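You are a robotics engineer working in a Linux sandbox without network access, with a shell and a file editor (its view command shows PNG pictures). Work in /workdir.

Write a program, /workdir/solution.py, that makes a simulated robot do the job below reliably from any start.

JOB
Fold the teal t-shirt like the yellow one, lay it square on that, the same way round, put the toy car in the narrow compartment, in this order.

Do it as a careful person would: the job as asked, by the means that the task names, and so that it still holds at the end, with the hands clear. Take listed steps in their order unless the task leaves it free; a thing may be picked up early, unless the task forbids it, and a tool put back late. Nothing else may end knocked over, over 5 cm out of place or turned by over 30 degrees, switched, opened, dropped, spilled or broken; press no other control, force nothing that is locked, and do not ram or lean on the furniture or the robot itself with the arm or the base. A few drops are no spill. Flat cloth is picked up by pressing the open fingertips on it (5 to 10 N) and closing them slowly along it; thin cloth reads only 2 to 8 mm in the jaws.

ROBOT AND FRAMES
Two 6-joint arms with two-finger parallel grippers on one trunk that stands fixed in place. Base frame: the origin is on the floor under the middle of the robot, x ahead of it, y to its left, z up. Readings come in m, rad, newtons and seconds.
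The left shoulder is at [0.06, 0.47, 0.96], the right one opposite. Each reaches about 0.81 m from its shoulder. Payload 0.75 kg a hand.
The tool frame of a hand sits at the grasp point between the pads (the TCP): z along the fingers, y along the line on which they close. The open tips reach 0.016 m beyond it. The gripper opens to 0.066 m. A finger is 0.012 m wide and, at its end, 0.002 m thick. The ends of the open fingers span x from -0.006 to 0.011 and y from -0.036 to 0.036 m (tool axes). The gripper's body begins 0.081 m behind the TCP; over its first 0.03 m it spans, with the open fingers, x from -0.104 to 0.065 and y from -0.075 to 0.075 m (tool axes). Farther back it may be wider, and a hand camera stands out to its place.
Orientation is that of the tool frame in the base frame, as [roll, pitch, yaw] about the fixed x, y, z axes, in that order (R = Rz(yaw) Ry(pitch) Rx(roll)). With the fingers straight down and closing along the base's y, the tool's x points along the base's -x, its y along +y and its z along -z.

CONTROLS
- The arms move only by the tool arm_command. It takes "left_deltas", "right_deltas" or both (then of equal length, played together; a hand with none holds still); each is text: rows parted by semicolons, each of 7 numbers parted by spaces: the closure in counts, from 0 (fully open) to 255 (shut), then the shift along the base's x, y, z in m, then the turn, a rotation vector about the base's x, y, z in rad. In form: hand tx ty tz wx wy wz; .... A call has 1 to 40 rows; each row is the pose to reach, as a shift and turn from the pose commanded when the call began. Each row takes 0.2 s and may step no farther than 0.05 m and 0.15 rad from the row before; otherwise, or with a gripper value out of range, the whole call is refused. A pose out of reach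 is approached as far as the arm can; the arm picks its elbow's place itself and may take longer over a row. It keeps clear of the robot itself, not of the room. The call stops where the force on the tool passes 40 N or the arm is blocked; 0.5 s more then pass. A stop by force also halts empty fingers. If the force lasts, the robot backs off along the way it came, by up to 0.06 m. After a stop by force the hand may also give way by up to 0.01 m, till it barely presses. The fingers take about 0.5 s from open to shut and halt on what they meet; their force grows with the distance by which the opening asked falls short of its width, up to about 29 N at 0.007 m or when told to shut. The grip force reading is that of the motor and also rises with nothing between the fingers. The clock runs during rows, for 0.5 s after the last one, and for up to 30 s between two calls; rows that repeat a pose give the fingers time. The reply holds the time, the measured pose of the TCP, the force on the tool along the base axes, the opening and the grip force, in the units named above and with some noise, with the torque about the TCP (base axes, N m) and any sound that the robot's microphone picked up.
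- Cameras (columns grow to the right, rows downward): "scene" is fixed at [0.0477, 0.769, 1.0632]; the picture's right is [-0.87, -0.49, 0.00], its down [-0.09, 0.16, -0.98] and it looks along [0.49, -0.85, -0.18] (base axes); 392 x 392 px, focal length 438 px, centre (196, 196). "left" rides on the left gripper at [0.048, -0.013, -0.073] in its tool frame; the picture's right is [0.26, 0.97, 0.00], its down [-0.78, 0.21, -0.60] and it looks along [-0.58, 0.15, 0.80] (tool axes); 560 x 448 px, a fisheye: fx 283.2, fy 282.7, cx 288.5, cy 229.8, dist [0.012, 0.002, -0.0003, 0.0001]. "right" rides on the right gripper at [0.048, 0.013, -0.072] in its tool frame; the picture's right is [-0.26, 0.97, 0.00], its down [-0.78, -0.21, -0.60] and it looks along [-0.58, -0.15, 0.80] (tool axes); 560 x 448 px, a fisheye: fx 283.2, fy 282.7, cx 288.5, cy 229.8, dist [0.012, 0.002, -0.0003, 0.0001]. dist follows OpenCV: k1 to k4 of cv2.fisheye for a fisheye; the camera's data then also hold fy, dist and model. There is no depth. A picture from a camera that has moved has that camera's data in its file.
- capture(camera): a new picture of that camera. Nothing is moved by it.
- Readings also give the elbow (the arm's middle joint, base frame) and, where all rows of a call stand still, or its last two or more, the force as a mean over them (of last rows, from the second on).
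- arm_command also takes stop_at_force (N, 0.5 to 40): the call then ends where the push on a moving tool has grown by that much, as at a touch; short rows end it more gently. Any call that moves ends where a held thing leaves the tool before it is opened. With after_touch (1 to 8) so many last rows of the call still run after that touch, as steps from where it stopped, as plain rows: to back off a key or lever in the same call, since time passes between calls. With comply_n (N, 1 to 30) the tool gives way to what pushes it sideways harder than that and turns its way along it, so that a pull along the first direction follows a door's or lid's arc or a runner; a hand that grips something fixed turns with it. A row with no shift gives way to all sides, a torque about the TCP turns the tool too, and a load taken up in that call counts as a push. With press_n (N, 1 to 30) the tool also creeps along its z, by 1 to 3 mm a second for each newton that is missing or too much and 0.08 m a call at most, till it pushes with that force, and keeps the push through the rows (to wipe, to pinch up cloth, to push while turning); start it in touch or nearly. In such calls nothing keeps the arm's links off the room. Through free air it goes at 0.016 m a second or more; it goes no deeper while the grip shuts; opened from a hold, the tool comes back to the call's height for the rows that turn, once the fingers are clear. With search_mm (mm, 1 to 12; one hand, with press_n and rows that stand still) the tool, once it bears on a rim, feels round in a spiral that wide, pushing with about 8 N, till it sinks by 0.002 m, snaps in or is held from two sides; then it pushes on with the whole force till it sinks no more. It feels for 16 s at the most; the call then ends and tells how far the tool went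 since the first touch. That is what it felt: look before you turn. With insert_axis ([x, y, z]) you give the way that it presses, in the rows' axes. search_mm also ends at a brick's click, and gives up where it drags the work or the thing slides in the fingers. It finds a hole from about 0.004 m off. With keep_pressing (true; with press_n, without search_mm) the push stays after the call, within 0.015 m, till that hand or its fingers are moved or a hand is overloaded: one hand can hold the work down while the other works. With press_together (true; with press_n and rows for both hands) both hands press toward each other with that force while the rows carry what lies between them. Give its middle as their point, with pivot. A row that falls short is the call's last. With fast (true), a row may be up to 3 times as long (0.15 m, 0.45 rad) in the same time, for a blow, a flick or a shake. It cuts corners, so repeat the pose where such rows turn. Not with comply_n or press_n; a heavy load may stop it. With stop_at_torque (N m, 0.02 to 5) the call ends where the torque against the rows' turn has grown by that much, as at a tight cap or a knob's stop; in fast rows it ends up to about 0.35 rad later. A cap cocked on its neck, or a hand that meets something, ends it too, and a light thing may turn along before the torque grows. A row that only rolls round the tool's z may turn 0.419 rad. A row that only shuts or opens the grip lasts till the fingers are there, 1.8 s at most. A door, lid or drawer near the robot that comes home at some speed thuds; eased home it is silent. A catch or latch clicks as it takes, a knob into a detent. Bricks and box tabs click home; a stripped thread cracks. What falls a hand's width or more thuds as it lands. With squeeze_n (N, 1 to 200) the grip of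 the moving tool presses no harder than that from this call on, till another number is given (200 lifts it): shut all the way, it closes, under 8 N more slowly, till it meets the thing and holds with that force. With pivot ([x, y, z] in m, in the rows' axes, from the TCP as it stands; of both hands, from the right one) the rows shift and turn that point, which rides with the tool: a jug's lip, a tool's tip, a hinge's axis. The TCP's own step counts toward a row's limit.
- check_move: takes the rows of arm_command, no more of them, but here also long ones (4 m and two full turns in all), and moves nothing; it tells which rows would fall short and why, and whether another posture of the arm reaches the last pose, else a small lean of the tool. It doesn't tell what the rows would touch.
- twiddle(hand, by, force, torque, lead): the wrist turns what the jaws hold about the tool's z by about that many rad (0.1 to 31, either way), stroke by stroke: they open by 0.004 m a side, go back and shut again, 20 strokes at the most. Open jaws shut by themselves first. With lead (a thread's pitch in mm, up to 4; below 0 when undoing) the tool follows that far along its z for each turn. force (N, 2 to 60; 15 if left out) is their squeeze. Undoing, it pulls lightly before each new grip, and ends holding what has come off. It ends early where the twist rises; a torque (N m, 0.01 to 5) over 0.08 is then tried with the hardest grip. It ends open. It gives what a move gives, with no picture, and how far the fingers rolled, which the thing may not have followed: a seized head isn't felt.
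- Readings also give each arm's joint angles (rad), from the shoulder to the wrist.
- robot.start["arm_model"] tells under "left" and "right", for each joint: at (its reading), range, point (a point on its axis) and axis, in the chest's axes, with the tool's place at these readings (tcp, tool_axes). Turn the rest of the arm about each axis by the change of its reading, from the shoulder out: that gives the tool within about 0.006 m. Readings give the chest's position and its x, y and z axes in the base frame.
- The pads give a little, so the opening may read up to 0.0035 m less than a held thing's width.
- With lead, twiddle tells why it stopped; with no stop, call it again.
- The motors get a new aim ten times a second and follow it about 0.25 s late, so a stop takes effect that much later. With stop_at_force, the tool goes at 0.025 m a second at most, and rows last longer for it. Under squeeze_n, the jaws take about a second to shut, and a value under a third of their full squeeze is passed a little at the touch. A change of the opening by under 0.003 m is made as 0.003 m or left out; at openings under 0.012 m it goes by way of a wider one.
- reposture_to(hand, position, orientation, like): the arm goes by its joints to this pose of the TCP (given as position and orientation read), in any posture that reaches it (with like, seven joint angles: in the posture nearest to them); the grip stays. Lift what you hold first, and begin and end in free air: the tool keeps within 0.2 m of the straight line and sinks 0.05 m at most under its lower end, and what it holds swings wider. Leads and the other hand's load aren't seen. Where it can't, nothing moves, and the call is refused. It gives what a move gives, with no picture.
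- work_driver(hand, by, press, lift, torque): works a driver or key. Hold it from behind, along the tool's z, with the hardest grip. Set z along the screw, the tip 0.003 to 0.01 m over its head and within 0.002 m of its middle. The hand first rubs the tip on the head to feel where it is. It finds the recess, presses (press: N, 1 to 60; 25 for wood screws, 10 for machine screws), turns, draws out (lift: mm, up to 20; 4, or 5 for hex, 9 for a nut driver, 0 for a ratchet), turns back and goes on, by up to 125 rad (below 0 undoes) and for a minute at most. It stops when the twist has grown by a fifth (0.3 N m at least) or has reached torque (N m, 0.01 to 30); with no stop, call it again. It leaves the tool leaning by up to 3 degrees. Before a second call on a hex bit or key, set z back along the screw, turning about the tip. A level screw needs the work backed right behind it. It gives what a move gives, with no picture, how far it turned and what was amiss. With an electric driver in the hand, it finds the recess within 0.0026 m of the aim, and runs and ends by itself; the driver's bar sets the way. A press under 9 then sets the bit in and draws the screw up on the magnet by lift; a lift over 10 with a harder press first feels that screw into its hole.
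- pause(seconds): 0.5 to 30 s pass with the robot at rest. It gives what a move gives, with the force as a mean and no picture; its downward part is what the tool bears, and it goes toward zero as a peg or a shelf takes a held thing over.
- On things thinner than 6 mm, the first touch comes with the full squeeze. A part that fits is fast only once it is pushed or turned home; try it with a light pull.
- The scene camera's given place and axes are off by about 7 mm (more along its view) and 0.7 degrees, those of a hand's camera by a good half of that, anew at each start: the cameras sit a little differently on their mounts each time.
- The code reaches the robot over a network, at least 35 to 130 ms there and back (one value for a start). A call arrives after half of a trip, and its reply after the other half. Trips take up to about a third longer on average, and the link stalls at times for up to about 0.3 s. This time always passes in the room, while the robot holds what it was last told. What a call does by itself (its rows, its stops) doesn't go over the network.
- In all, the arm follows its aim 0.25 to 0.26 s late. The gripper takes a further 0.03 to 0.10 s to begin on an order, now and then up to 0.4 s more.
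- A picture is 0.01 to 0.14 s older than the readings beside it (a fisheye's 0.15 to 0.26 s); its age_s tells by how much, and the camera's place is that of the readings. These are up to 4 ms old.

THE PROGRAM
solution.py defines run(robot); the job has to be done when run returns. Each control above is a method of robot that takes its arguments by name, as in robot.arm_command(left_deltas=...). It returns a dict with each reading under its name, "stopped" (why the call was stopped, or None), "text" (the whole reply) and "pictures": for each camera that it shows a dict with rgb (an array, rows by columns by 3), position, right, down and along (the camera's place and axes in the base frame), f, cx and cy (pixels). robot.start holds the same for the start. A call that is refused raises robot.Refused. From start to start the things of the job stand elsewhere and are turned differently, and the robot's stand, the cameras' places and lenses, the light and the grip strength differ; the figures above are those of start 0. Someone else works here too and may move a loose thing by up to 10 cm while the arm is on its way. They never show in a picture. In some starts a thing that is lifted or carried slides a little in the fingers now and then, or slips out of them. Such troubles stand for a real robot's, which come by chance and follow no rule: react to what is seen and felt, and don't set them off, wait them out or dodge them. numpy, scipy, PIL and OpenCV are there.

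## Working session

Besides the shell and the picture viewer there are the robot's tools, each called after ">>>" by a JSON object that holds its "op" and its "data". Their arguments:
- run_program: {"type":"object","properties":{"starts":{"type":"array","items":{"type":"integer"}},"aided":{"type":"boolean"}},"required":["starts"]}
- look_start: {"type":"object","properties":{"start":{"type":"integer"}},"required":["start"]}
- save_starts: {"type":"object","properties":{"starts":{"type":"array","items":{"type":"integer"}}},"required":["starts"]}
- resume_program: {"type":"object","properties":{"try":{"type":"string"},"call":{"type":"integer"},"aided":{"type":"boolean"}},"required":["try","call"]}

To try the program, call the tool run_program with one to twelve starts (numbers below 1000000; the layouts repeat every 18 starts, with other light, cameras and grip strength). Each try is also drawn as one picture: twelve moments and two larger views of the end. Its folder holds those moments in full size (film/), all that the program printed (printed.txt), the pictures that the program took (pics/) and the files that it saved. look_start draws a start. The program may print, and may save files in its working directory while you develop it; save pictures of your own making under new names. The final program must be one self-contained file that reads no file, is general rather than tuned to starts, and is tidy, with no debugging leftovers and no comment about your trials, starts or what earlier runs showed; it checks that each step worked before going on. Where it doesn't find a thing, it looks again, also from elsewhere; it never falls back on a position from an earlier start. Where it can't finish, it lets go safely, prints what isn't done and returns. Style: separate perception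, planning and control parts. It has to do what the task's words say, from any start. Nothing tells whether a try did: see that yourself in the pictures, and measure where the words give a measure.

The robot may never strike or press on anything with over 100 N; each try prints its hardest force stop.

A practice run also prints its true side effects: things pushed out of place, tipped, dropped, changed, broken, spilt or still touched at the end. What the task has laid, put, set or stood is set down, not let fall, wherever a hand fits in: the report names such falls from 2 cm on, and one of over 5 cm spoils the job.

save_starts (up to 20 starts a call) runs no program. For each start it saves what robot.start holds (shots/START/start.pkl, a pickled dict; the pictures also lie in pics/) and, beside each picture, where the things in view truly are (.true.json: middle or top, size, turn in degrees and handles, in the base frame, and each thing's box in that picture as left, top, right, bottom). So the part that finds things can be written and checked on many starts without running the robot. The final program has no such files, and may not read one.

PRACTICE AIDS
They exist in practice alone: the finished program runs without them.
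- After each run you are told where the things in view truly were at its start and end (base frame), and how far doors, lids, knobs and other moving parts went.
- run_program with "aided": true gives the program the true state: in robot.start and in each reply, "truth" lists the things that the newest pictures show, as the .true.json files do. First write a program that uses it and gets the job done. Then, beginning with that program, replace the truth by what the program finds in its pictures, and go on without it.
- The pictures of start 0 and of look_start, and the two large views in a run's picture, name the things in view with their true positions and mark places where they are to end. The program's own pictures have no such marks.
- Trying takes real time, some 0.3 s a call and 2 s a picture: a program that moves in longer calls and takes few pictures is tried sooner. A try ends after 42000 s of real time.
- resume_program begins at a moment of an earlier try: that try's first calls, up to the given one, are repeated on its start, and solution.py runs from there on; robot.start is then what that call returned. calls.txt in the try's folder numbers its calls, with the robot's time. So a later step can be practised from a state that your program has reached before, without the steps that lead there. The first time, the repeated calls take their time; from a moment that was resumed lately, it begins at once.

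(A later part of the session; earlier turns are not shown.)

```bash
cd /workdir; cat src/a_geometry.py src/c_planning.py src/d_control.py
```

```text
"""Fold the teal t-shirt, lay it on the yellow one and put the toy car in the narrow compartment."""
import itertools
from collections import namedtuple

import cv2
import numpy as np
from scipy import ndimage
from scipy.optimize import least_squares, minimize
from scipy.spatial import cKDTree
from scipy.spatial.transform import Rotation

# =====================================================================================
# Geometry
# =====================================================================================

HANDS = ("left", "right")
TABLE_Z = 0.74
TIP = 0.016                     # the fingertips lie this far beyond the TCP
FULL_OPENING = 0.066
UP = np.array([0.0, 0.0, 1.0])
FINGERS_DOWN = np.diag([-1.0, 1.0, -1.0])
rad = np.radians

Pose = namedtuple("Pose", "tip R")      # the point between the fingertips and the tool's axes


class Failure(Exception):
    """A step that could not be done."""


def unit(v):
    v = np.asarray(v, float)
    return v / max(np.linalg.norm(v), 1e-12)


def rot(w):
    return cv2.Rodrigues(np.asarray(w, float).reshape(3, 1))[0]


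def rotvec(R):
    return Rotation.from_matrix(R).as_rotvec()


def nearest_rotation(M):
    u, _, v = np.linalg.svd(M)
    return u @ v


def wrap(angle):
    return (angle + np.pi) % (2 * np.pi) - np.pi


def heading(v):
    return float(np.arctan2(v[1], v[0]))


def along(angle):
    return np.array([np.cos(angle), np.sin(angle)])


def perp(v):
    return np.array([-v[1], v[0]])


def dist(a, b):
    return float(np.linalg.norm(np.asarray(a, float) - b))


def above(xy, height):
    return np.array([xy[0], xy[1], TABLE_Z + height])


def tool_axes(yaw, lean=0.0, toward=None):
    """Fingers down with the camera facing `yaw`, the tips then swung by `lean` to `toward`."""
    toward = yaw if toward is None else toward
    return rot(lean * np.array([np.sin(toward), -np.cos(toward), 0.0])) @ rot(UP * yaw) @ FINGERS_DOWN


def between(a, b, t):
    return Pose(a.tip + t * (b.tip - a.tip), rot(t * rotvec(b.R @ a.R.T)) @ a.R)


class Arm:
    """Kinematics of one arm, and the errors between its readings and its true pose."""

    LINK_MASSES = (0.8, 0.8, 0.9)

    def __init__(self, model, chest):
        real = [0, 1, 3, 4, 5, 6]
        self.q0 = np.array(model["at"])[real]
        self.limits = np.array(model["range"])[real]
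        self.points = np.array(model["point"])[real] + chest
        self.axes = np.array([unit(a) for a in np.array(model["axis"])[real]])
        self.p0 = np.array(model["tcp"]) + chest
        self.R0 = nearest_rotation(np.array(model["tool_axes"]).T)
        self.shoulder = self.points[1]
        upper = self.points[2] - self.points[1]
        self.lengths = (np.linalg.norm(upper), dist(self.points[4], self.points[2]),
                        dist(self.p0, self.points[4]))
        self.sign = np.sign(self.axes[0, 2])
        self.bend = np.arctan2(upper[:2] @ along(self.sign * self.q0[0]), upper[2]) - self.q0[1]
        self.limits[2, 0] = self.bend + 0.1
        self.errors = np.zeros(18)      # joint offsets, joint sags, camera turn, camera shift

    def frames(self, q):
        """Points on the joints' axes, these axes, and the TCP's place and axes."""
        R, t, points, axes = np.eye(3), np.zeros(3), [], []
        for point, axis, angle in zip(self.points, self.axes, q - self.q0):
            points.append(R @ point + t)
            axes.append(R @ axis)
            turn = rot(axis * angle)
            t, R = R @ (point - turn @ point) + t, R @ turn
        return np.array(points), np.array(axes), R @ self.p0 + t, R @ self.R0

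    def forward(self, q):
        p, R = self.frames(q)[2:]
        return Pose(p + TIP * R[:, 2], R)

    def inverse(self, pose):
        l1, l2, l3 = self.lengths
        z = pose.R[:, 2]
        wrist = pose.tip - (l3 + TIP) * z - self.shoulder
        swing, reach = heading(wrist), np.linalg.norm(wrist)
        if not 0.05 < reach < l1 + l2:
            return None
        upper = (np.arctan2(np.hypot(*wrist[:2]), wrist[2])
                 - np.arccos((l1 ** 2 + reach ** 2 - l2 ** 2) / (2 * l1 * reach)))
        lower = upper + np.pi - np.arccos((l1 ** 2 + l2 ** 2 - reach ** 2) / (2 * l1 * l2))
        side = np.append(perp(along(swing)), 0.0)
        forearm = np.append(along(swing) * np.sin(lower), np.cos(lower))
        hinge = unit(np.cross(forearm, z))
        return np.array([
            self.sign * swing, upper - self.bend, lower - upper + self.bend,
            self.sign * np.arctan2(np.cross(side, hinge) @ forearm, side @ hinge),
            np.arccos(np.clip(forearm @ z, -1, 1)),
            self.sign * np.arctan2(np.cross(hinge, pose.R[:, 1]) @ z, hinge @ pose.R[:, 1])])

    def margin(self, pose):
        """The angle by which the nearest joint stays off its limit; below zero if out of reach."""
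        q = self.inverse(pose)
        if q is None:
            return -1.0
        return float(min((q - self.limits[:, 0]).min(), (self.limits[:, 1] - q).min(), q[4] - 0.1))

    def gravity_torque(self, q):
        points, axes, _, R = self.frames(q)
        centres = [(points[1] + points[2]) / 2, (points[2] + points[4]) / 2, points[4] + 0.09 * R[:, 2]]
        torque = np.zeros(6)
        for centre, mass, last in zip(centres, self.LINK_MASSES, (1, 2, 5)):
            moments = np.cross(centre - points[:last + 1], -9.81 * mass * UP)
            torque[:last + 1] += (moments * axes[:last + 1]).sum(1)
        return torque

    def joint_error(self, q):
        return self.errors[:6] + self.errors[6:12] * self.gravity_torque(q)

    def true_pose(self, read):
        q = self.inverse(read)
        return read if q is None else self.forward(q + self.joint_error(q))

    def bearing(self, point):
        return heading(np.asarray(point)[:2] - self.shoulder[:2])

    def radius(self, point):
        return dist(np.asarray(point)[:2], self.shoulder[:2])


class Camera:
    """A picture with the place and the lens of its camera."""

    def __init__(self, picture):
        self.rgb = picture["rgb"]
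        self.p = np.array(picture["position"], float)
        self.R = nearest_rotation(np.array([picture["right"], picture["down"], picture["along"]]).T)
        self.focal = np.array([picture["f"], picture.get("fy", picture["f"])])
        self.centre = np.array([picture["cx"], picture["cy"]])
        self.k = np.array(picture["dist"]) if "dist" in picture else None

    def stretch(self, angle):
        a2 = angle * angle
        return 1 + a2 * (self.k[0] + a2 * (self.k[1] + a2 * (self.k[2] + a2 * self.k[3])))

    def project(self, points):
        local = (np.asarray(points, float) - self.p) @ self.R
        if self.k is None:
            return local[..., :2] / np.maximum(local[..., 2:], 1e-6) * self.focal + self.centre
        off_axis = np.hypot(local[..., 0], local[..., 1])
        angle = np.arctan2(off_axis, local[..., 2])
        scale = angle * self.stretch(angle) / np.maximum(off_axis, 1e-9)
        return local[..., :2] * scale[..., None] * self.focal + self.centre

    def own_rays(self, pixels):
        m = (np.asarray(pixels, float) - self.centre) / self.focal
        bent = np.maximum(np.linalg.norm(m, axis=-1), 1e-9)
        angle = np.arctan(bent)
        if self.k is not None:
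            for _ in range(6):
                angle = bent / self.stretch(angle)
        return np.concatenate([m * (np.sin(angle) / bent)[..., None], np.cos(angle)[..., None]], -1)

    def rays(self, pixels):
        return self.own_rays(pixels) @ self.R.T

    def on_plane(self, pixels, z):
        d = self.rays(pixels)
        return self.p + d * ((z - self.p[2]) / d[..., 2])[..., None]
# =====================================================================================
# Planning
# =====================================================================================

HAND_HULL = np.array([(x, y, -0.097) for x, y in (
    (0.065, 0.0), (0.065, 0.04), (0.065, -0.04), (0.035, 0.075), (0.035, -0.075),
    (-0.04, 0.075), (-0.04, -0.075), (-0.104, 0.03), (-0.104, -0.03))] + [(0.01, 0.0, -0.05)])
GOOD_MARGIN = 0.15


def clearance(pose, obstacles):
    """How far the gripper's body stays off the table and off these blocks."""
    points = pose.tip + HAND_HULL @ pose.R.T
    gaps = [np.maximum(points[:, 2] - block.top, block.distance(points)).min() for block in obstacles]
    return min(gaps + [points[:, 2].min() - TABLE_Z])


def reaching(arm, tip, yaw, toward=None, least=0.0):
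    """The pose at `tip` that leans least, toward the arm's bearing unless told otherwise."""
    tip = np.asarray(tip, float)
    toward = arm.bearing(tip) if toward is None else toward
    most = 50 + 400 * np.clip(tip[2] - TABLE_Z - 0.04, 0, 0.15)
    poses = [Pose(tip, tool_axes(yaw, lean, toward)) for lean in np.arange(least, rad(most), rad(2))]
    return max(poses, key=lambda pose: min(arm.margin(pose), GOOD_MARGIN))


def pinching(arm, place, yaw, height=0.0):
    """The pose for a pinch: it leans only so that both fingertips stay level."""
    toward = yaw if np.cos(yaw - arm.bearing(place)) > 0 else yaw + np.pi
    R = reaching(arm, above(place, height - 0.012), yaw, toward).R
    lower_corner = -0.006 * np.clip(R[2, 0] / 0.15, -1, 1) * R[:, 0]
    return Pose(above(place, height) - lower_corner, R)


def viewing(arm, target, height, yaw):
    """A pose whose camera sees the target from that height, clear of the fingers."""
    wanted = np.asarray(target)[:2] - along(yaw) * (0.25 * height - 0.048)
    tip = above(arm.shoulder[:2] + unit(wanted - arm.shoulder[:2]) * np.clip(arm.radius(wanted), 0.25, 0.56),
                height - 0.089)
    return reaching(arm, tip, yaw, least=np.arctan2(max(arm.radius(wanted) - 0.56, 0), height))


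def from_the_side(arm, point):
    """The tool's axes for taking hanging cloth at a point: as level as the arm allows."""
    def worth(option):
        R = tool_axes(arm.bearing(point) + option[0], option[1])
        margin = min(arm.margin(Pose(point + ahead * R[:, 2], R)) for ahead in (-0.08, 0.02))
        return 20 * min(margin, 0.25) + option[1] - 0.2 * abs(option[0] + 0.1)

    turn, lean = max(itertools.product(rad(np.arange(-40, 41, 10)), rad(np.arange(40, 81, 5))), key=worth)
    return tool_axes(arm.bearing(point) + turn, lean)
# =====================================================================================
# Control
# =====================================================================================

ROW_SHIFT, ROW_TURN, ROWS_PER_CALL = 0.048, 0.145, 40
SHUT = 0.0


class Slipped(Failure):
    """What a hand held has left its fingers."""


class Body:
    """Moves the hands in true coordinates, and keeps the newest readings."""

    def __init__(self, robot, model=None):
        self.robot = robot
        chest = np.array(robot.start["chest position"])
        model = model or robot.start["arm_model"]
        self.arms = {h: Arm(model[h], chest) for h in HANDS}
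        self.take(robot.start)
        self.opening = {h: self.width[h] if self.width[h] > 0.012 else SHUT for h in HANDS}
        self.holding = {h: False for h in HANDS}
        self.sent, self.aim, self.lag = {}, {}, {}
        for hand in HANDS:
            self.restart(hand)

    def take(self, reply):
        self.reply, self.read, self.width, self.grip_force = reply, {}, {}, {}
        for hand in HANDS:
            R = Rotation.from_euler("xyz", reply[hand + "_orientation"]).as_matrix()
            self.read[hand] = Pose(np.array(reply[hand + "_position"]) + TIP * R[:, 2], R)
            self.width[hand] = reply[hand + "_width"]
            self.grip_force[hand] = reply[hand + "_finger_force"]

    def restart(self, hand):
        """Go on from the measured pose, which the robot takes as its command after a stop."""
        self.sent[hand], self.aim[hand] = self.read[hand], self.pose(hand)
        self.lag[hand] = np.zeros(6)

    def pose(self, hand):
        return self.arms[hand].true_pose(self.read[hand])

    def commands(self, hand, path):
        """The poses to command for a true path: joint errors and friction are allowed for."""
        arm, lag, poses = self.arms[hand], self.lag[hand], []
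        before = arm.inverse(self.aim[hand])
        for pose in path:
            q = arm.inverse(pose)
            if q is None:
                raise Failure(f"the {hand} arm does not reach {np.round(pose.tip, 2)}")
            step = q - (q if before is None else before)
            lifting = np.array([0.004, 0.0042 * abs(arm.gravity_torque(q)[1]), 0.014, 0.004, 0.005, 0.005])
            lowering = np.array([0.004, 0.0, 0.002, 0.004, 0.003, 0.005])
            lag = np.clip(lag + 4 * step, -lifting, lowering)
            poses.append((arm.forward(q - arm.joint_error(q) + lag), lag))
            before = q
        return poses

    def play(self, paths, openings=None):
        """Run equally long true paths, one for each hand named, with an opening for each pose."""
        count = len(next(iter(paths.values())))
        openings = {h: (openings or {}).get(h, [self.opening[h]] * count) for h in paths}
        done, stops = 0, 0
        while done < count:
            rest = {h: paths[h][done:] for h in paths}
            commands = {h: self.commands(h, rest[h]) for h in paths}
            rows, index = {h: [] for h in paths}, []
            last = dict(self.sent)
            for i in range(count - done):
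                parts = max(rows_needed(last[h], commands[h][i][0]) for h in paths)
                if index and len(index) + parts > ROWS_PER_CALL:
                    break
                for h in paths:
                    rows[h] += [(between(last[h], commands[h][i][0], (k + 1) / parts), openings[h][done + i])
                                for k in range(parts)]
                    last[h] = commands[h][i][0]
                index += [i] * parts
            reply = self.robot.arm_command(**{h + "_deltas": row_text(self.sent[h], rows[h]) for h in paths})
            self.take(reply)
            reached = index[-1]
            if reply["stopped"]:
                reached = index[min(stop_row(reply["stopped"], len(index)), len(index)) - 1]
            for h in paths:
                self.sent[h], self.lag[h] = commands[h][reached]
                self.aim[h], self.opening[h] = rest[h][reached], openings[h][done + reached]
            trace(self, paths)
            if not reply["stopped"]:
                done += reached + 1
                continue
            for h in paths:
                self.restart(h)
            self.check_holds()
            stops += 1
            if stops > 3:
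                raise Failure("an arm is blocked: " + reply["stopped"])
            done += reached
        self.check_holds()

    def check_holds(self):
        lost = [h for h in HANDS if self.holding[h] and self.width[h] < EMPTY_WIDTH]
        for hand in lost:
            self.holding[hand] = False
        if lost:
            raise Slipped(f"the {' and the '.join(lost)} hand lost its hold")

    def move(self, step=0.028, turn=0.1, opening=None, **ways):
        """Move the hands named along straight lines through their poses, leg by leg together."""
        ways = {h: [way] if isinstance(way, Pose) else list(way) for h, way in ways.items()}
        paths, at = {h: [] for h in ways}, dict(self.aim)
        for leg in zip(*ways.values()):
            ends = dict(zip(ways, leg))
            count = max(rows_needed(at[h], ends[h], step, turn) for h in ways)
            for h in ways:
                paths[h] += [between(at[h], ends[h], (i + 1) / count) for i in range(count)]
            at.update(ends)
        self.play(paths, None if opening is None else {h: [opening] * len(paths[h]) for h in ways})

    def travel(self, opening=None, **ends):
        """Move the hands named to their poses by turning each joint evenly."""
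        spans = {}
        for h, end in ends.items():
            spans[h] = self.arms[h].inverse(self.aim[h]), self.arms[h].inverse(end)
            if spans[h][0] is None or self.arms[h].margin(end) < 0:
                raise Failure(f"the {h} arm does not reach {np.round(end.tip, 2)}")
        count = 1
        for h, (a, b) in spans.items():
            coarse = [self.arms[h].forward(a + (b - a) * t) for t in np.linspace(0, 1, 7)]
            count = max(count, max(rows_needed(p, q, 0.04 / 6, 0.125 / 6) for p, q in zip(coarse, coarse[1:])))
        paths = {h: [self.arms[h].forward(a + (b - a) * (i + 1) / count) for i in range(count)]
                 for h, (a, b) in spans.items()}
        self.play(paths, None if opening is None else {h: [opening] * count for h in ends})

    def set_opening(self, hands, opening, rows=1):
        """Open or shut the fingers where they are."""
        paths = {h: [Pose(self.aim[h].tip + UP * 0.0002 * (i % 2 - 1), self.aim[h].R) for i in range(rows + 1)]
                 for h in hands}
        ramps = {h: list(np.linspace(self.opening[h], opening, rows + 1)[1:]) + [opening] for h in hands}
        for hand in hands:
            self.holding[hand] = False
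        self.play(paths, ramps)


EMPTY_WIDTH = 0.0007


def rows_needed(a, b, shift=ROW_SHIFT, turn=ROW_TURN):
    travel = max(dist(a.tip, b.tip), dist(tcp(a), tcp(b)))
    return int(max(np.ceil(travel / shift), np.ceil(np.linalg.norm(rotvec(b.R @ a.R.T)) / turn), 1))


def tcp(pose):
    return pose.tip - TIP * pose.R[:, 2]


def row_text(origin, rows):
    lines = []
    for pose, opening in rows:
        closure = int(round(255 * np.clip(1 - opening / FULL_OPENING, 0, 1)))
        change = np.r_[tcp(pose) - tcp(origin), rotvec(pose.R @ origin.R.T)]
        lines.append(f"{closure} " + " ".join(f"{x:.5f}" for x in change))
    return "; ".join(lines)


def stop_row(text, default):
    words = str(text).split()
    numbers = [b for a, b in zip(words, words[1:]) if a == "row" and b.rstrip(":;,").isdigit()]
    return int(numbers[0].rstrip(":;,")) if numbers else default
```

```bash
cd /workdir; cat dev/steps.py dev/steps2.py
```

```text
from h import *
def hang_xy(w): return np.array([w.x0+0.14,min(w.y0+0.17,0.18)])
def side_view(b,w,a,zc=0.93):
    xy=hang_xy(w); y=b.arms['right'].bearing(xy)+d(a)
    return Pose(np.append(xy+[0,-0.03]-along(y)*0.18,zc+0.04),tool_axes(y,d(65)))
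def first_pinch(b,w):
    L=b.arms['left']
    V=see(b,(w.x0+0.17,w.table.left-0.15)); o=shirt_outline(V)
    cs=[c for c in outline_corners(o) if c.sharpness>d(60)]; c=min(cs,key=lambda c:L.radius(c.place))
    log('NOTE corner',c)
    p=c.place+0.012*c.inward; yaw=heading(c.inward)
    yaw=min((yaw,wrap(yaw+np.pi)),key=lambda y:abs(wrap(y-L.bearing(p))))
    b.travel(opening=0.066,right=side_view(b,w,45))
    return pinchp(b,lift=0,left=pinching(L,p,yaw))
def hang(b,w,zc=0.93):
    L,R=b.arms['left'],b.arms['right']; xy=hang_xy(w)
    top=reaching(L,np.append(xy,zc+0.41),L.bearing(xy),least=d(60))
    mid=reaching(L,np.append((b.aim['left'].tip[:2]+xy)/2,1.1),L.bearing(xy),least=d(30))
    b.move(step=0.04,left=[Pose(b.aim['left'].tip+UP*0.04,b.aim['left'].R),mid,top]); wait(b,1.0); V=[view(b,'right',False)]
    A,B=side_view(b,w,45),side_view(b,w,-40); M=side_view(b,w,0); M=Pose(M.tip,tool_axes(R.bearing(xy),d(42)))
    qs=[R.inverse(p) for p in (b.aim['right'],B)]; log('NOTE q',np.degrees(qs).round())
    b.move(step=0.04,turn=0.13,right=[M,B]); V.append(view(b,'right'))
    top=b.pose('left').tip; E=hanging_ends(V,top); e=max(E,key=lambda e:dist(e,top))-UP*0.004; log('NOTE ends',np.round(E,3).tolist(),'holder',top)
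    G=tool_axes(R.bearing(xy)-d(35),d(78))
    b.move(step=0.03,opening=0.055,right=[Pose(e-0.06*G[:,2],G),Pose(e-0.02*G[:,2],G),Pose(e+0.008*G[:,2],G)])
    b.set_opening(['right'],SHUT,2); view(b,'right',False)
    span=dist(b.pose('left').tip,e); b.holding['right']=b.width['right']>EMPTY_WIDTH
    log('PINCH air',b.width['right'],'span',span); return span
def both(b,legs,yaws,step=0.028):
    P={h:[reaching(b.arms[h],above(l[k][:2],l[k][2]),(l[k][3] if len(l[k])>3 else yaws[k])) for l in legs] for k,h in enumerate(HANDS)}
    log('NOTE margins',{h:[round(b.arms[h].margin(p),2) for p in P[h]] for h in P}); b.move(step=step,**P)
def diagonal_lay(b,w,span,drop=0.285):
    g=span-0.02; x0,y0=w.x0,w.y0+0.05*(w.y0<0); xe=np.clip(x0+0.015,0.27,0.35); yaws=(d(-45),d(60))
    leg=lambda x,h:((x,y0+g,h),(x,y0,h))
    both(b,[((x0+0.17,y0+0.33,0.5),(x0+0.17,y0+0.03,0.26)),leg(xe+0.23,drop+0.05),leg(xe+0.275,drop+0.02),leg(xe+0.195,drop-0.07),leg(xe+0.035,0.06),leg(xe,0.02)],yaws)
def side_hold(b,w,tilt=0):
    L=b.arms['left']; V=see(b,(w.x0+0.15,w.y0+0.2),(-25,)); o=shirt_outline(V); H=b.pose('right').tip[:2]
    cs=[c for c in outline_corners(o) if c.sharpness>d(55)]; c=max(cs,key=lambda c:c.place[0]-0.3*c.place[1]); p=c.place+0.012*c.inward
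    log('NOTE B',c,dist(p,H)); yaw=wrap(heading(c.inward)+np.pi)
    if not pinchp(b,lift=0,left=pinching(L,p,yaw)): return
    w.yawB=yaw+np.pi/2+d(20)-heading(p-H); return True
def yaw_of(P): return heading(-perp(P.R[:2,1]))
def curtain_fold(b,w,tilt=0):
    xf=max(w.x0+0.005,0.26); y0=w.y0+0.012; y1=y0+0.258; xa=xf+0.083+0.231; w.xf=xf
    l,r=b.pose('left').tip,b.pose('right').tip; yl=yaw_of(b.aim['left']); yaws=(yl+d(110)-heading(l-r),d(65)); sh=0.025
    leg=lambda x,h,dx=0.0,k=1:((x,y1+sh*k,h+0.095),(x-dx,y0+sh*k,h))
    both(b,[((l[0]-0.02,l[1]+0.02,0.06,yl),(r[0]+0.01,r[1],0.05)),((xf+0.25,y1-0.02,0.33,(yl+yaws[0])/2),(xf+0.12,y0+sh,0.24)),leg(xa-0.02,0.39,0.06),leg(xa+0.04,0.38,0.07)],yaws,0.035)
    both(b,[leg(xa-0.04,0.305,0.02),leg(xa-0.12,0.225,0,0.7),((xf+0.03,y1,0.18),(xf+0.03,y0,0.085)),((xf-0.027,y1,0.14),(xf-0.015,y0,0.04)),
        ((xf+0.03,y1,0.10),(xf+0.01,y0,0.034)),((xf+0.095,y1,0.05),(xf+0.03,y0,0.025)),((xf+0.132,y1,0.018),(xf+0.04,y0,0.014))],yaws)
    release(b,list(HANDS),0.025)
def pinch_retry(b,plan,tries=3,**kw):
    """plan(k) -> {hand: Pose}"""
    for k in range(tries):
        P={h:p for h,p in plan(k).items() if not b.holding[h]}
        if pinchp(b,lift=0,**P,**kw): return
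        release(b,[h for h in P if not b.holding[h]],0.03,0.04)
    raise Failure('pinch')
def second_fold(b,w):
    L,R=b.arms['left'],b.arms['right']; b.travel(right=PARK)
    V=see(b,(w.x0+0.11,w.y0+0.18)); o=shirt_outline(V); lie=fit_pattern(o,OPEN_SIDE); th=lie.angle; log('NOTE lie',lie)
    q=lie.pattern(o); edge=[q[abs(q[:,1]-k)<0.004,0].min() for k in (0.03,0.1,0.2,0.3)]; log('NOTE edge',np.round(edge,3))
    cr,cl=corner_near(o,lie.table(HEM_CORNER)),corner_near(o,lie.table(SLEEVE_TIP)); log('NOTE corners',cr,cl)
    pr=lambda k:cr.place+(0.016+0.005*k)*cr.inward; pl=lambda k:cl.place+(0.012+0.005*k)*cl.inward
    yl=wrap(heading(cl.inward)+np.pi); yr=heading(cr.inward)-np.pi/2
    pinch_retry(b,lambda k:dict(left=pinching(L,pl(k),yl),right=pinching(R,pr(k),yr)),opening=0.024)
    sr,sl=lie.pattern(b.pose('right').tip),lie.pattern(b.pose('left').tip); f=0.083
    def leg(k,hl,hr): return (tuple(lie.table((f+(sl[0]-f)*k,sl[1])))+(hl,),tuple(lie.table((f+(sr[0]-f)*k,sr[1])))+(hr,))
    both(b,[leg(0.97,0.025,0.014),leg(0.6,0.065,0.026),leg(0,0.08,0.034),leg(-0.6,0.06,0.028),leg(-0.97,0.022,0.015)],(yl,yr),0.022)
    release(b,list(HANDS),0.025); b.travel(right=PARK)
def half_fold(b,w,var=0):
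    L=b.arms['left']; V=see(b,(w.x0+0.09,w.y0+0.18))
    o=shirt_outline(V); k=block_around(o,0).facing(np.pi/2); log('NOTE strip',k); u=along(k.yaw); q=k.local(o)
    mid=q[abs(q[:,1])<0.01,0]; hem,n=k.centre+u*mid.min(),k.centre+u*mid.max()
    ins=(0.009,0.017)[var]; yaw=k.yaw-(np.pi,np.pi/2)[var]
    pinch_retry(b,lambda j:dict(left=pinching(L,n-(ins+0.004*j)*u,yaw)),opening=0.024); p=b.pose('left').tip[:2]
    e=hem+ins*u; way=[(0.01,0.025),(0.15,0.06),(0.5,0.075),(0.85,0.06),(1,0.025)]
    b.move(step=0.022,left=[reaching(L,above(p+(e-p)*k,h),yaw) for k,h in way])
    release(b,['left'],0.024); see(b,(w.x0+0.07,w.y0+0.1),height=0.35)
from steps import *
def scene(b): shot(b,'scene')
def shoulder_hold(b,w,var=0):
    L=b.arms['left']; V=see(b,(w.x0+0.15,w.y0+0.2),(-25,)); o=shirt_outline(V); lie=fit_pattern(o,OPEN_TOP); log('NOTE lie',lie)
    q=lie.pattern(o); s=0.105; top=q[abs(q[:,0]-s)<0.004,1].max(); log('NOTE shoulder edge',top)
    yaw=lie.angle if var==0 else lie.angle+rad(70)
    pinch_retry(b,lambda k:dict(left=pinching(L,lie.table((s,top-(0.018,0.012)[var]-0.005*k)),yaw)),opening=0.024)
    w.turn=-lie.angle
def curtain_lay(b,w,film=False):
    xf=max(w.x0+0.03,0.29); l,r=b.pose('left').tip,b.pose('right').tip; span=dist(l[:2],r[:2]); y0=w.y0+0.012; y1=y0+span; log('NOTE span',span)
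    yl=yaw_of(b.aim['left']); yaws=(yl+w.turn,d(65)); xo=min(xf+0.44,0.795)
    def leg(xl,hl,xr,hr,sh=0): return ((xl,y0+sh+np.sqrt(span**2-(xl-xr)**2-(hl-hr)**2),hl),(xr,y0+sh,hr))
    both(b,[((l[0]-0.01,l[1],0.05,yl),(r[0]+0.005,r[1]+0.003,0.04)),((xf+0.2,y1-0.02,0.26,(yl+yaws[0])/2),(xf+0.08,y0,0.24)),leg(xo-0.16,0.375,xo-0.24,0.36)],yaws,0.035)
    legs=[leg(xo,0.345,xo-0.10,0.32),leg(xf+0.36,0.29,xf+0.31,0.26),leg(xf+0.28,0.245,xf+0.255,0.21),leg(xf+0.15,0.14,xf+0.13,0.125),leg(xf+0.02,0.035,xf-0.005,0.045),leg(xf,0.018,xf-0.03,0.025)]
    if film:
        for k in ([0],[1],[2],[3],[4,5]): both(b,[legs[i] for i in k],yaws,0.032); scene(b)
    else: both(b,legs,yaws,0.032)
    R=b.arms['right']; b.move(step=0.02,right=[reaching(R,above((xf+x,y0),h),yaws[1]) for x,h in ((-0.015,0.045),(0.012,0.045),(0.03,0.03),(0.04,0.016))])
    release(b,list(HANDS),0.025)
def side_line(o,side):
    """the straight near (-1) or far (+1) edge of the shirt: point, direction (toward the collar)"""
    ys=np.linspace(o[:,1].min()+0.03,o[:,1].max()-0.06,20); P=np.array([(side*(side*o[abs(o[:,1]-y)<0.003,0]).max(),y) for y in ys])
    vx,vy,x,y=cv2.fitLine(np.float32(P),cv2.DIST_L1,0,0.001,0.001).ravel(); u=np.array([vx,vy],float)*np.sign(vy)
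    log('NOTE edge',side,np.round((P-[x,y])@perp(u)*-1000).astype(int)); return np.array([x,y],float),u
def second_fold2(b,w,W=0.172,film=True):
    L,R=b.arms['left'],b.arms['right']; b.travel(right=PARK)
    V=see(b,(w.x0+0.15,w.y0+0.18)); o=shirt_outline(V); lie=fit_pattern(o,OPEN_SIDE); log('NOTE lie',lie)
    e,u=side_line(o,-1); n=-perp(u)
    cr=corner_near(o,lie.table(HEM_CORNER)); far=o[o@n>(o@n).max()-0.004].mean(0); cl=corner_near(o,lie.table(SLEEVE_TIP)) or Corner(far,-n,0); log('NOTE corners',cr,cl)
    pr=lambda k:cr.place+(0.016+0.005*k)*cr.inward; pl=lambda k:cl.place+(0.012+0.005*k)*cl.inward
    yl=wrap(heading(cl.inward)+np.pi); yr=heading(cr.inward)-np.pi/2
    pinch_retry(b,lambda k:dict(left=pinching(L,pl(k),yl),right=pinching(R,pr(k),yr)),opening=0.024)
    P=[b.pose(h).tip[:2] for h in HANDS]; F=[max((p-e)@n-W-x,0.033) for p,x in zip(P,(0.032,0))]; log('NOTE flaps',F)
    f=F[0]; K=[(0.97,0.025,0.015),(0.55,0.48*f+0.025,0.03),(0.05,0.95*f+0.015,0.04),(-0.3,0.9*f+0.012,0.04),(-0.7,0.55*f+0.012,0.03),(-0.92,0.035,0.022),(-1.0,0.02,0.016)]
    both(b,[tuple(tuple(p-n*f*(1-k))+(h,) for p,f,h in zip(P,F,H)) for k,*H in K],(yl,yr),0.025)
    release(b,list(HANDS),0.025); b.travel(right=PARK)

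def hem_fold(b,w,peak=0.085):
    L=b.arms['left']; V=see(b,(w.x0+0.09,w.y0+0.18))
    o=shirt_outline(V); k=block_around(o,0).facing(np.pi/2); log('NOTE strip',k); u=along(k.yaw); q=k.local(o)
    lo=q[q[:,0]<q[:,0].min()+0.03]; c=(lo[:,1].min()+lo[:,1].max())/2
    hem=k.centre+u*q[abs(q[:,1]-c)<0.015,0].min()+perp(u)*c; end=k.centre+u*(q[:,0].max()-0.04)
    yaw=k.yaw-np.pi
    pinch_retry(b,lambda j:dict(left=pinching(L,hem+(0.011+0.004*j)*u,yaw)),opening=0.024); p=b.pose('left').tip[:2]
    way=[(0.0,0.03),(0.15,0.09),(0.42,0.175),(0.58,0.175),(0.85,0.085),(1,0.025)]; P=[reaching(L,above(p+(end-p)*k,h),yaw) for k,h in way]
    b.move(step=0.025,left=P[:4]); scene(b); b.move(step=0.025,left=P[4:])
    release(b,['left'],0.024)
def packet_of(b,w):
    V=see(b,(w.x0+0.09,w.y0+0.25),height=0.4); o=shirt_outline(V,0.012); k=block_around(o,0).facing(np.pi/2); log('NOTE packet',k); w.packet=k
    u=along(k.yaw); q=k.local(o); near=q[q[:,0]<q[:,0].min()+0.04]; m=(near[:,1].min()+near[:,1].max())/2
    return k,k.centre+u*q[abs(q[:,1]-m)<0.02,0].min()+perp(u)*m
def crease_grasp(b,w):
    L,R=b.arms['left'],b.arms['right']; lean=rad(45)
    for _ in range(3):
        k,c=packet_of(b,w); a=k.yaw+np.clip(wrap(R.bearing(c)-k.yaw),-rad(15),rad(15)); u=along(a); G=tool_axes(a-np.pi/2,lean,a); U=np.append(u,0)
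        low=-(np.cos(lean)*U+np.sin(lean)*UP)
        def at(s,h,op,shift=0): return Pose(above(c+u*s-along(k.yaw)*shift,h)-low*op/2,G)
        shift=next(x for x in np.arange(0,0.2,0.01) if R.margin(at(0.015,0,0.066,x))>0.04); log('NOTE shift',shift)
        if shift==0: break
        p=c+0.04*along(k.yaw); slide(b,'left',p,p-along(k.yaw)*(shift+0.02),k.yaw-np.pi,0,force=4,z=0.008)
    b.travel(opening=0.066,left=Pose(np.array([0.33,0.42,1.05]),tool_axes(0)),right=at(-0.04,0.06,0.066))
    b.move(step=0.015,right=[at(-0.02,0.02,0.066),at(-0.015,-0.001,0.066),at(0.015,-0.001,0.066)]); scene(b)
    ops=[0.055,0.044,0.033,0.022,0.011,0,0,0]; b.play({'right':[at(0.015+0.003*i,0.0,op) for i,op in enumerate(ops[1:]+[0])]},{'right':ops})
    log('PINCH crease',b.width['right'],b.pose('right').tip); b.holding['right']=b.width['right']>EMPTY_WIDTH
    t=b.aim['right'].tip; yaw=a-np.pi/2
    b.move(step=0.03,right=[reaching(R,t+U*0.02+UP*0.06,yaw,a,rad(40)),reaching(R,t+UP*0.22-U*0.02,yaw,a,rad(30))]); scene(b)
def lay_on_pile(b,w):
    R=b.arms['right']; P=w.pile.facing(0); f=along(P.yaw); c=P.centre+0.007*f; top=P.top-TABLE_Z; yaw=P.yaw+np.pi/2
    def at(s,h,least): return reaching(R,above(c+f*s,top+h),yaw,P.yaw,rad(least))
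    out=next(s for s in np.arange(0.11,0,-0.005) if R.margin(Pose(above(c+f*s,top+0.19),tool_axes(yaw,rad(70),P.yaw)))>0.08); log('NOTE out',out)
    b.move(step=0.03,right=[at(-0.15,0.24,15)]); scene(b)
    b.move(step=0.03,right=[Pose(above(c+f*out,top+0.195),tool_axes(yaw,rad(70),P.yaw))]); scene(b)
    b.move(step=0.02,right=[Pose(above(c+f*(out-0.035),top+0.135),tool_axes(yaw,rad(56),P.yaw))]); scene(b)
    b.move(step=0.02,right=[Pose(above(c-f*0.02,top+0.075),tool_axes(yaw,rad(46),P.yaw)),at(-0.078,0.025,40)]); scene(b)
    b.set_opening(['right'],0.025); b.move(step=0.015,right=[at(-0.11,0.04,40),at(-0.12,0.12,30)])
    see(b,c,(0,25),0.3,'right'); scene(b)

def collar_fold(b,w,var=0,peak=0.115):
    L=b.arms['left']; V=see(b,(w.x0+0.09,w.y0+0.18))
    o=shirt_outline(V); k=block_around(o,0).facing(np.pi/2); log('NOTE strip',k); u=along(k.yaw); q=k.local(o)
    def end(sign):
        e=q[sign*q[:,0]>(sign*q[:,0]).max()-0.03]; c=(e[:,1].min()+e[:,1].max())/2
        return k.centre+u*sign*(sign*q[abs(q[:,1]-c)<0.012,0]).max()+perp(u)*c
    n,hem=end(1),end(-1); u=unit(n-hem); log('NOTE ends',n,hem)
    ins=(0.009,0.017)[var]; yaw=heading(u)-(np.pi,np.pi/2)[var]
    pinch_retry(b,lambda j:dict(left=pinching(L,n-(ins+0.004*j)*u,yaw)),opening=0.024); p=b.pose('left').tip[:2]
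    e=hem+ins*u; way=[(0.0,0.03),(0.13,0.075),(0.35,peak-0.015),(0.55,peak),(0.72,peak-0.005),(0.9,0.05),(1,0.027)]; P=[reaching(L,above(p+(e-p)*k,h),yaw) for k,h in way]
    b.move(step=0.025,left=P[:4]); scene(b); b.move(step=0.025,left=P[4:])
    release(b,['left'],0.024)
def middle_grasp(b,w,back=0.07,opening=0.05):
    L,R=b.arms['left'],b.arms['right']
    for _ in range(3):
        V=see(b,(w.x0+0.09,w.y0+0.08),(-25,),height=0.4); o=shirt_outline(V,0.012); k=block_around(o,0).facing(-np.pi/2); log('NOTE packet',k); w.packet=k
        u=along(k.yaw); c=k.centre-u*(k.size[0]/2-back); yaw=k.yaw+np.pi/2
        shift=next(x for x in np.arange(0,0.2,0.01) if R.margin(Pose(above(c+u*x,0),tool_axes(yaw,rad(10))))>0.12); log('NOTE shift',shift)
        if shift==0: break
        p=k.centre; slide(b,'left',p,p+u*(shift+0.01),k.yaw,0,force=4,z=0.008)
    b.travel(left=Pose(np.array([0.33,0.42,1.05]),tool_axes(0)))
    pinchp(b,opening=opening,lift=0,right=pinching(R,c,yaw,0.005)); scene(b)
    G=b.aim['right']; w.lean=np.arccos(-G.R[2,2]); w.back=back
    b.move(step=0.02,right=[Pose(G.tip+UP*0.05,G.R),reaching(R,G.tip+UP*0.2,yaw)]); scene(b)
def lay_middle(b,w):
    R=b.arms['right']; P=w.pile.facing(0); f=along(P.yaw); c=P.centre+0.005*f; top=P.top-TABLE_Z; yaw=P.yaw+np.pi/2; end=w.back-w.packet.size[0]/2
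    def at(s,h,least=0): return reaching(R,above(c+f*s,top+h),yaw,P.yaw,rad(least))
    out=next(s for s in np.arange(0.1,-0.1,-0.005) if R.margin(Pose(above(c+f*s,top+0.14),tool_axes(yaw,rad(66),P.yaw)))>0.13); log('NOTE out',out)
    b.move(step=0.03,right=[at(-0.13,0.17,15),Pose(above(c+f*out,top+0.145),tool_axes(yaw,rad(66),P.yaw))]); scene(b)
    b.move(step=0.02,right=[Pose(above(c+f*(end+0.03),top+0.08),tool_axes(yaw,rad(52),P.yaw))]); scene(b)
    b.move(step=0.02,right=[at(end-0.012,0.045),at(end,0.02)]); scene(b)
    G=b.aim['right']; b.set_opening(['right'],0.04,2); b.move(step=0.015,right=[Pose(G.tip+UP*0.03-G.R[:,2]*0.02,G.R),at(end-0.04,0.12,30)])
    see(b,c+0.05*f,(0,),0.3,'right'); scene(b)
```

```bash
cd /workdir; cat src/b2_things.py src/b3_shirt.py
```

```text
# =====================================================================================
# Perception: the things on the table
# =====================================================================================

class Block(namedtuple("Block", "centre yaw size top")):
    """An upright block; its first size is measured along `yaw`."""

    def local(self, points):
        return (np.asarray(points)[..., :2] - self.centre) @ np.c_[along(self.yaw), perp(along(self.yaw))]

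    def distance(self, points):
        """How far points lie outside of its outline, seen from above."""
        beyond = np.abs(self.local(points)) - np.asarray(self.size) / 2
        return np.linalg.norm(np.maximum(beyond, 0), axis=-1) + np.minimum(beyond.max(-1), 0)

    def corners(self):
        signs = np.array([(1, 1), (1, -1), (-1, -1), (-1, 1)]) * self.size / 2
        return self.centre + signs @ np.array([along(self.yaw), perp(along(self.yaw))])

    def facing(self, direction):
        """The same block, with the one of its four yaws that is nearest to the direction."""
        quarters = int(np.round(wrap(direction - self.yaw) / (np.pi / 2)))
        size = np.asarray(self.size)[::-1] if quarters % 2 else self.size
        return self._replace(yaw=wrap(self.yaw + quarters * np.pi / 2), size=size)


COLOURS = {     # bounds on log(red / green) and log(blue / green), the table being grey
    "teal": (-3.0, -0.3, -0.08, 0.28),
    "pink": (0.15, 0.62, 0.055, 0.4),
    "red": (0.62, 3.0, -0.06, 0.3),
    "yellow": (-0.1, 0.22, -3.0, -0.33),
}


def coloured(view, name):
    red, blue = np.log(view.colour[..., 0] / view.colour[..., 1]), np.log(view.colour[..., 2] / view.colour[..., 1])
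    low_red, high_red, low_blue, high_blue = COLOURS[name]
    return (low_red < red) & (red < high_red) & (low_blue < blue) & (blue < high_blue)


class Plan:
    """A map of a level plane, seen from above."""

    def __init__(self, z, low=(0.1, -0.75), high=(1.1, 0.7), cell=0.004):
        self.low, self.cell = np.array(low, float), cell
        x, y = np.meshgrid(np.arange(low[0], high[0], cell), np.arange(low[1], high[1], cell))
        self.points = np.dstack([x, y, np.full_like(x, z)])

    def places(self, pixels):
        return self.low + np.asarray(pixels) * self.cell

    def pixels(self, places):
        return (np.asarray(places)[..., :2] - self.low) / self.cell

    def blend(self, views, image_of):
        """The mean of the views' images on this plane, steep and near views counting most."""
        total, weights = 0.0, 0.0
        for view in views:
            pixels = view.project(self.points)
            steepness = (view.p[2] - self.points[..., 2]) / np.linalg.norm(self.points - view.p, axis=2)
            weight = (sample(~view.hidden, pixels) > 0.99) * np.maximum(steepness, 0) ** 4
            total, weights = total + weight * sample(image_of(view), pixels), weights + weight
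        return total / np.maximum(weights, 1e-6), weights > 0.01

    def patches(self, mask, least_area):
        """The outlines of the mask's patches, the largest first."""
        outlines = cv2.findContours(mask.astype(np.uint8), cv2.RETR_EXTERNAL, cv2.CHAIN_APPROX_NONE)[0]
        return [self.places(outline[:, 0]) for outline in sorted(outlines, key=cv2.contourArea, reverse=True)
                if cv2.contourArea(outline) * self.cell ** 2 > least_area]


def block_around(points, top):
    centre, size, angle = cv2.minAreaRect(np.float32(points))
    return Block(np.array(centre), rad(angle), np.array(size), top)


def coloured_blocks(views, names, top, least_area):
    """Rough blocks around the patches that show these colours at a height."""
    plan = Plan(top)
    share, _ = plan.blend(views, lambda view: sum(coloured(view, name) for name in names))
    mask = cv2.morphologyEx((share > 0.55).astype(np.uint8), cv2.MORPH_CLOSE, disc(3))
    return [block_around(outline, top) for outline in plan.patches(mask, least_area)]


def outline_rays(view, names, near, bottom):
    """The rays along the outline of the coloured thing that the rough block `near` stands for."""
    mask = sum(coloured(view, name) for name in names).astype(np.uint8)
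    mask = cv2.morphologyEx(cv2.morphologyEx(mask, cv2.MORPH_CLOSE, disc(2)), cv2.MORPH_OPEN, disc(1))
    outlines = cv2.findContours(mask, cv2.RETR_EXTERNAL, cv2.CHAIN_APPROX_NONE)[0]
    pixels = np.concatenate([outline[:, 0] for outline in outlines if len(outline) > 30] + [np.zeros((0, 2))]) + 0.5
    rays = view.rays(pixels)
    pixels = pixels[(rays[:, 2] < -0.3) & (np.abs(block_misfit(near, bottom, view.p, rays)) < 0.02)]
    if len(pixels) < 20:
        return np.zeros((0, 3))
    hull = cv2.convexHull(np.float32(view.on_plane(pixels, near.top)[:, :2]))
    depth = np.array([cv2.pointPolygonTest(hull, tuple(p), True) for p in view.on_plane(pixels, near.top)[:, :2]])
    visible = cv2.erode((~view.hidden).astype(np.uint8), disc(3), borderValue=0)
    return view.rays(spread(pixels[(depth < 0.003) & (sample(visible, pixels) > 0.5)], 80))


def block_misfit(block, bottom, origin, rays):
    """How far rays pass outside of a block."""
    heights = np.linspace(bottom, block.top, 5)[:, None]
    places = origin + rays * ((heights - origin[2]) / np.minimum(rays[:, 2], -0.01))[..., None]
    return block.distance(places).min(0) * np.abs(rays[:, 2])


def fit_block(views, names, guess, bottom=TABLE_Z):
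    """The block whose outline fits the coloured thing's in all the views."""
    outlines = [(view.p, outline_rays(view, names, guess, bottom)) for view in views]
    if sum(len(rays) for _, rays in outlines) < 30:
        return guess
    x = start = np.r_[guess.centre, guess.yaw, guess.size, guess.top]
    leeway = np.array([0.02, 0.02, 0.3, 0.02, 0.02, 0.002])

    def residuals(x, scale):
        block = Block(x[:2], x[2], x[3:5], x[5])
        misfits = np.concatenate([block_misfit(block, bottom, *outline) for outline in outlines])
        return np.r_[0.3 * softened(misfits / scale), (x - start) / leeway]

    for scale in (0.006, 0.002):
        x = least_squares(residuals, x, args=(scale,), x_scale=leeway, max_nfev=20).x
    return Block(x[:2], x[2], x[3:5], x[5])


def star_centre(views, near, height):
    """The middle of the white print on a shirt within the block `near`, or None."""
    plan = Plan(height, near.centre - 0.2, near.centre + 0.2, 0.002)
    white, _ = plan.blend(views, lambda view: (np.abs(np.log(view.colour / view.colour[..., 1:2])).max(2) < 0.2)
                          & (view.colour[..., 1] > 0.6))
    stars = plan.patches((white > 0.5) & (near.distance(plan.points) < -0.012), 0.0004)
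    return stars[0].mean(0) if stars else None


BOX_HEIGHT, PILE_HEIGHT, CAR_HEIGHT, LID_HEIGHT = 0.068, 0.042, 0.03, 0.05
CAR_SIZE = (0.074, 0.041)


def find_pile(views):
    """The yellow shirt, its yaw pointing to its collar."""
    top = TABLE_Z + PILE_HEIGHT
    blocks = coloured_blocks(views, ["yellow"], top, 0.015)
    if not blocks:
        return None
    steep = sorted(views, key=lambda view: unit(np.append(blocks[0].centre, top) - view.p)[2])
    pile = fit_block(steep[:3], ["yellow"], blocks[0], top - 0.012)
    star = star_centre(views, pile, top)
    return None if star is None else pile.facing(heading(pile.centre - star))


def find_box(views, pile):
    """The box that the pile lies in, its yaw pointing from its narrow compartment to the pile."""
    blocks = coloured_blocks(views, ["pink", "yellow"], TABLE_Z + BOX_HEIGHT, 0.03)
    blocks = [block for block in blocks if block.distance(pile.centre) < 0]
    if not blocks:
        return None
    box = fit_block(views, ["pink", "yellow"], fit_block(views, ["pink", "yellow"], blocks[0]))
    lengthwise = along(box.yaw + np.argmax(box.size) * np.pi / 2)
    return box.facing(heading(lengthwise * np.sign(lengthwise @ (pile.centre - box.centre))))


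def find_compartment(views, box):
    """The narrow compartment: it lies between the box's end and the bright top of the divider."""
    plan = Plan(box.top, box.centre - 0.2, box.centre + 0.2, 0.002)
    brightness, seen = plan.blend(views, lambda view: view.colour[..., 2] * coloured(view, "pink"))
    local = box.local(plan.points)
    inside = seen & (np.abs(local[..., 1]) < 0.4 * box.size[1])
    widths = np.arange(0.03, 0.4 * box.size[0], 0.002)
    profile = np.array([brightness[inside & (np.abs(local[..., 0] + box.size[0] / 2 - width) < 0.0015)].sum()
                        for width in widths])
    width = widths[np.argmax(profile - ndimage.grey_opening(profile, 7))]
    return Block(box.centre - along(box.yaw) * (box.size[0] - width) / 2, box.yaw,
                 np.array([width, box.size[1]]) - 0.006, box.top)


def find_car(views):
    """The red thing that has the toy car's size, its yaw pointing along it."""
    cars = []
    for block in coloured_blocks(views, ["red"], TABLE_Z + CAR_HEIGHT, 0.0012):
        block = fit_block(views, ["red"], block, TABLE_Z + 0.008)
        cars.append(block.facing(block.yaw + np.argmax(block.size) * np.pi / 2))
    cars = [car for car in cars if dist(car.size, CAR_SIZE) < 0.025]
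    return min(cars, key=lambda car: dist(car.size, CAR_SIZE), default=None)


def find_lid(views, box):
    blocks = coloured_blocks(views, ["pink"], TABLE_Z + LID_HEIGHT, 0.03)
    blocks = [block for block in blocks if box.distance(block.centre) > 0]
    return fit_block(views, ["pink"], blocks[0]) if blocks else None
# =====================================================================================
# Perception: the teal shirt
# =====================================================================================

def shirt_outline(views, height=0.004):
    """The outline of the shirt on the table, counter-clockwise, with a point every 2 mm."""
    plan = Plan(TABLE_Z + height, (0.1, -0.35), (0.95, 0.7), 0.002)
    share, _ = plan.blend(views, lambda view: coloured(view, "teal"))
    outlines = plan.patches(cv2.morphologyEx((share > 0.7).astype(np.uint8), cv2.MORPH_CLOSE, disc(2)), 0.008)
    if not outlines:
        return None
    outline = outlines[0] if cv2.contourArea(np.float32(outlines[0]), True) > 0 else outlines[0][::-1]
    outline = ndimage.gaussian_filter1d(outline, 1.0, axis=0, mode="wrap")
    run = np.r_[0, np.cumsum(np.linalg.norm(np.roll(outline, -1, 0) - outline, axis=1))]
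    return np.c_[tuple(np.interp(np.arange(0, run[-1], 0.002), run[:-1], line, period=run[-1]) for line in outline.T)]


Corner = namedtuple("Corner", "place inward sharpness")


def outline_corners(outline, side=0.03):
    """The outline's jutting corners; `sharpness` is the angle by which the outline turns there."""
    steps = int(side / 0.002)
    before, after = outline - np.roll(outline, steps, 0), np.roll(outline, -steps, 0) - outline
    turn = wrap(np.arctan2(after[:, 1], after[:, 0]) - np.arctan2(before[:, 1], before[:, 0]))
    peaks = (turn == ndimage.maximum_filter1d(turn, 2 * steps, mode="wrap")) & (turn > rad(30))
    return [Corner(outline[i], unit(unit(after[i]) - unit(before[i])), turn[i]) for i in np.nonzero(peaks)[0]]


def hanging_ends(views, holder):
    """The ends of the hanging shirt, the lowest first: for each, its middle 2 cm above its tip."""
    offsets = np.arange(-0.14, 0.141, 0.004)
    heights = np.arange(holder[2] - 0.5, holder[2] - 0.15, 0.004)
    space = np.stack(np.meshgrid(holder[0] + offsets, holder[1] + offsets, heights, indexing="ij"), -1)
    possible, witnesses = np.ones(space.shape[:3], bool), np.zeros(space.shape[:3])
    for view in views:
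        pixels = view.project(space.reshape(-1, len(heights), 3))
        teal = cv2.dilate(coloured(view, "teal").astype(np.uint8), disc(1))
        teal, seen = (sample(image, pixels).reshape(possible.shape) > 0.5 for image in (teal, ~view.hidden))
        possible &= teal | ~seen
        witnesses += teal
    labels, count = ndimage.label(possible & (witnesses >= 2))
    if not count:
        return []
    cloth = labels == 1 + np.argmax(np.bincount(labels.ravel())[1:])
    underside = np.where(cloth.any(2), cloth.argmax(2), len(heights))
    ends = []
    for level in range(underside.min(), underside.min() + 12):
        lobes = ndimage.label(underside <= level + 5, np.ones((3, 3)))[0]
        for lobe in np.unique(lobes[underside == level]):
            if underside[lobes == lobe].min() == level:
                ends.append(np.append(space[lobes == lobe, 0, :2].mean(0), heights[0] + 0.004 * level + 0.02))
    return ends


# The shirt's pattern: across from its middle line, and up from its hem.
HEM_CORNER, SLEEVE_TIP, NECK, STAR = (np.array(p) for p in ((0.135, 0.0), (0.231, 0.272), (0.0, 0.362), (0.0, 0.245)))
ARMPIT = np.array((0.146, 0.217))
SHOULDER_LINE = [SLEEVE_TIP, (0.128, 0.332), (0.056, 0.368), (0.05, 0.376), (0.025, 0.364), NECK]
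SLEEVE = [ARMPIT, (0.182, 0.202)] + SHOULDER_LINE
MIRROR = np.array([-1.0, 1.0])


def stitched(corners):
    """Points every 6 mm along a line through the corners."""
    corners = np.array(corners, float)
    return np.concatenate([np.linspace(a, b, int(dist(a, b) / 0.006) + 1, endpoint=False)
                           for a, b in zip(corners, corners[1:])])


OPEN_SIDE = stitched([(0.0, 0.0), HEM_CORNER] + SLEEVE)
OPEN_TOP = stitched([(0.142, 0.14)] + SLEEVE + [MIRROR * p for p in SHOULDER_LINE[-2:0:-1]])


class Lie(namedtuple("Lie", "origin angle fit")):
    """How the pattern lies on the table, and the share of it that the outline bears out."""

    def axes(self):
        return np.array([along(self.angle), perp(along(self.angle))])

    def table(self, points):
        return self.origin + np.asarray(points) @ self.axes()

    def pattern(self, places):
        return (np.asarray(places)[..., :2] - self.origin) @ self.axes().T


def fit_pattern(outline, part, tip=SLEEVE_TIP):
    """Where a part of the pattern fits the outline best; `tip` is a corner of that part."""
    tree = cKDTree(outline)

    def gaps(x):
        return tree.query(Lie(x[:2], x[2], 0).table(part))[0]

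    tries = [np.append(corner.place - Lie(0.0, angle, 0).table(tip), angle)
             for corner in outline_corners(outline) for angle in rad(np.arange(0, 360, 6))]
    tries.sort(key=lambda x: np.minimum(gaps(x), 0.025).sum())
    fits = [minimize(lambda x: np.log1p((gaps(x) / 0.005) ** 2).sum(), x, method="Nelder-Mead",
                     options={"initial_simplex": x + np.r_[np.zeros((1, 3)), np.diag([0.01, 0.01, 0.06])],
                              "xatol": 3e-4, "fatol": 0.1}) for x in tries[:4]]
    if not fits:
        return Lie(np.zeros(2), 0.0, 0.0)
    x = min(fits, key=lambda fit: fit.fun).x
    return Lie(x[:2], wrap(x[2]), float(np.mean(gaps(x) < 0.012)))


def corner_near(outline, place):
    """The outline's corner at about this place, or None."""
    corners = [c for c in outline_corners(outline, 0.024) if c.sharpness > rad(45) and dist(c.place, place) < 0.035]
    return min(corners, key=lambda c: dist(c.place, place), default=None)
```

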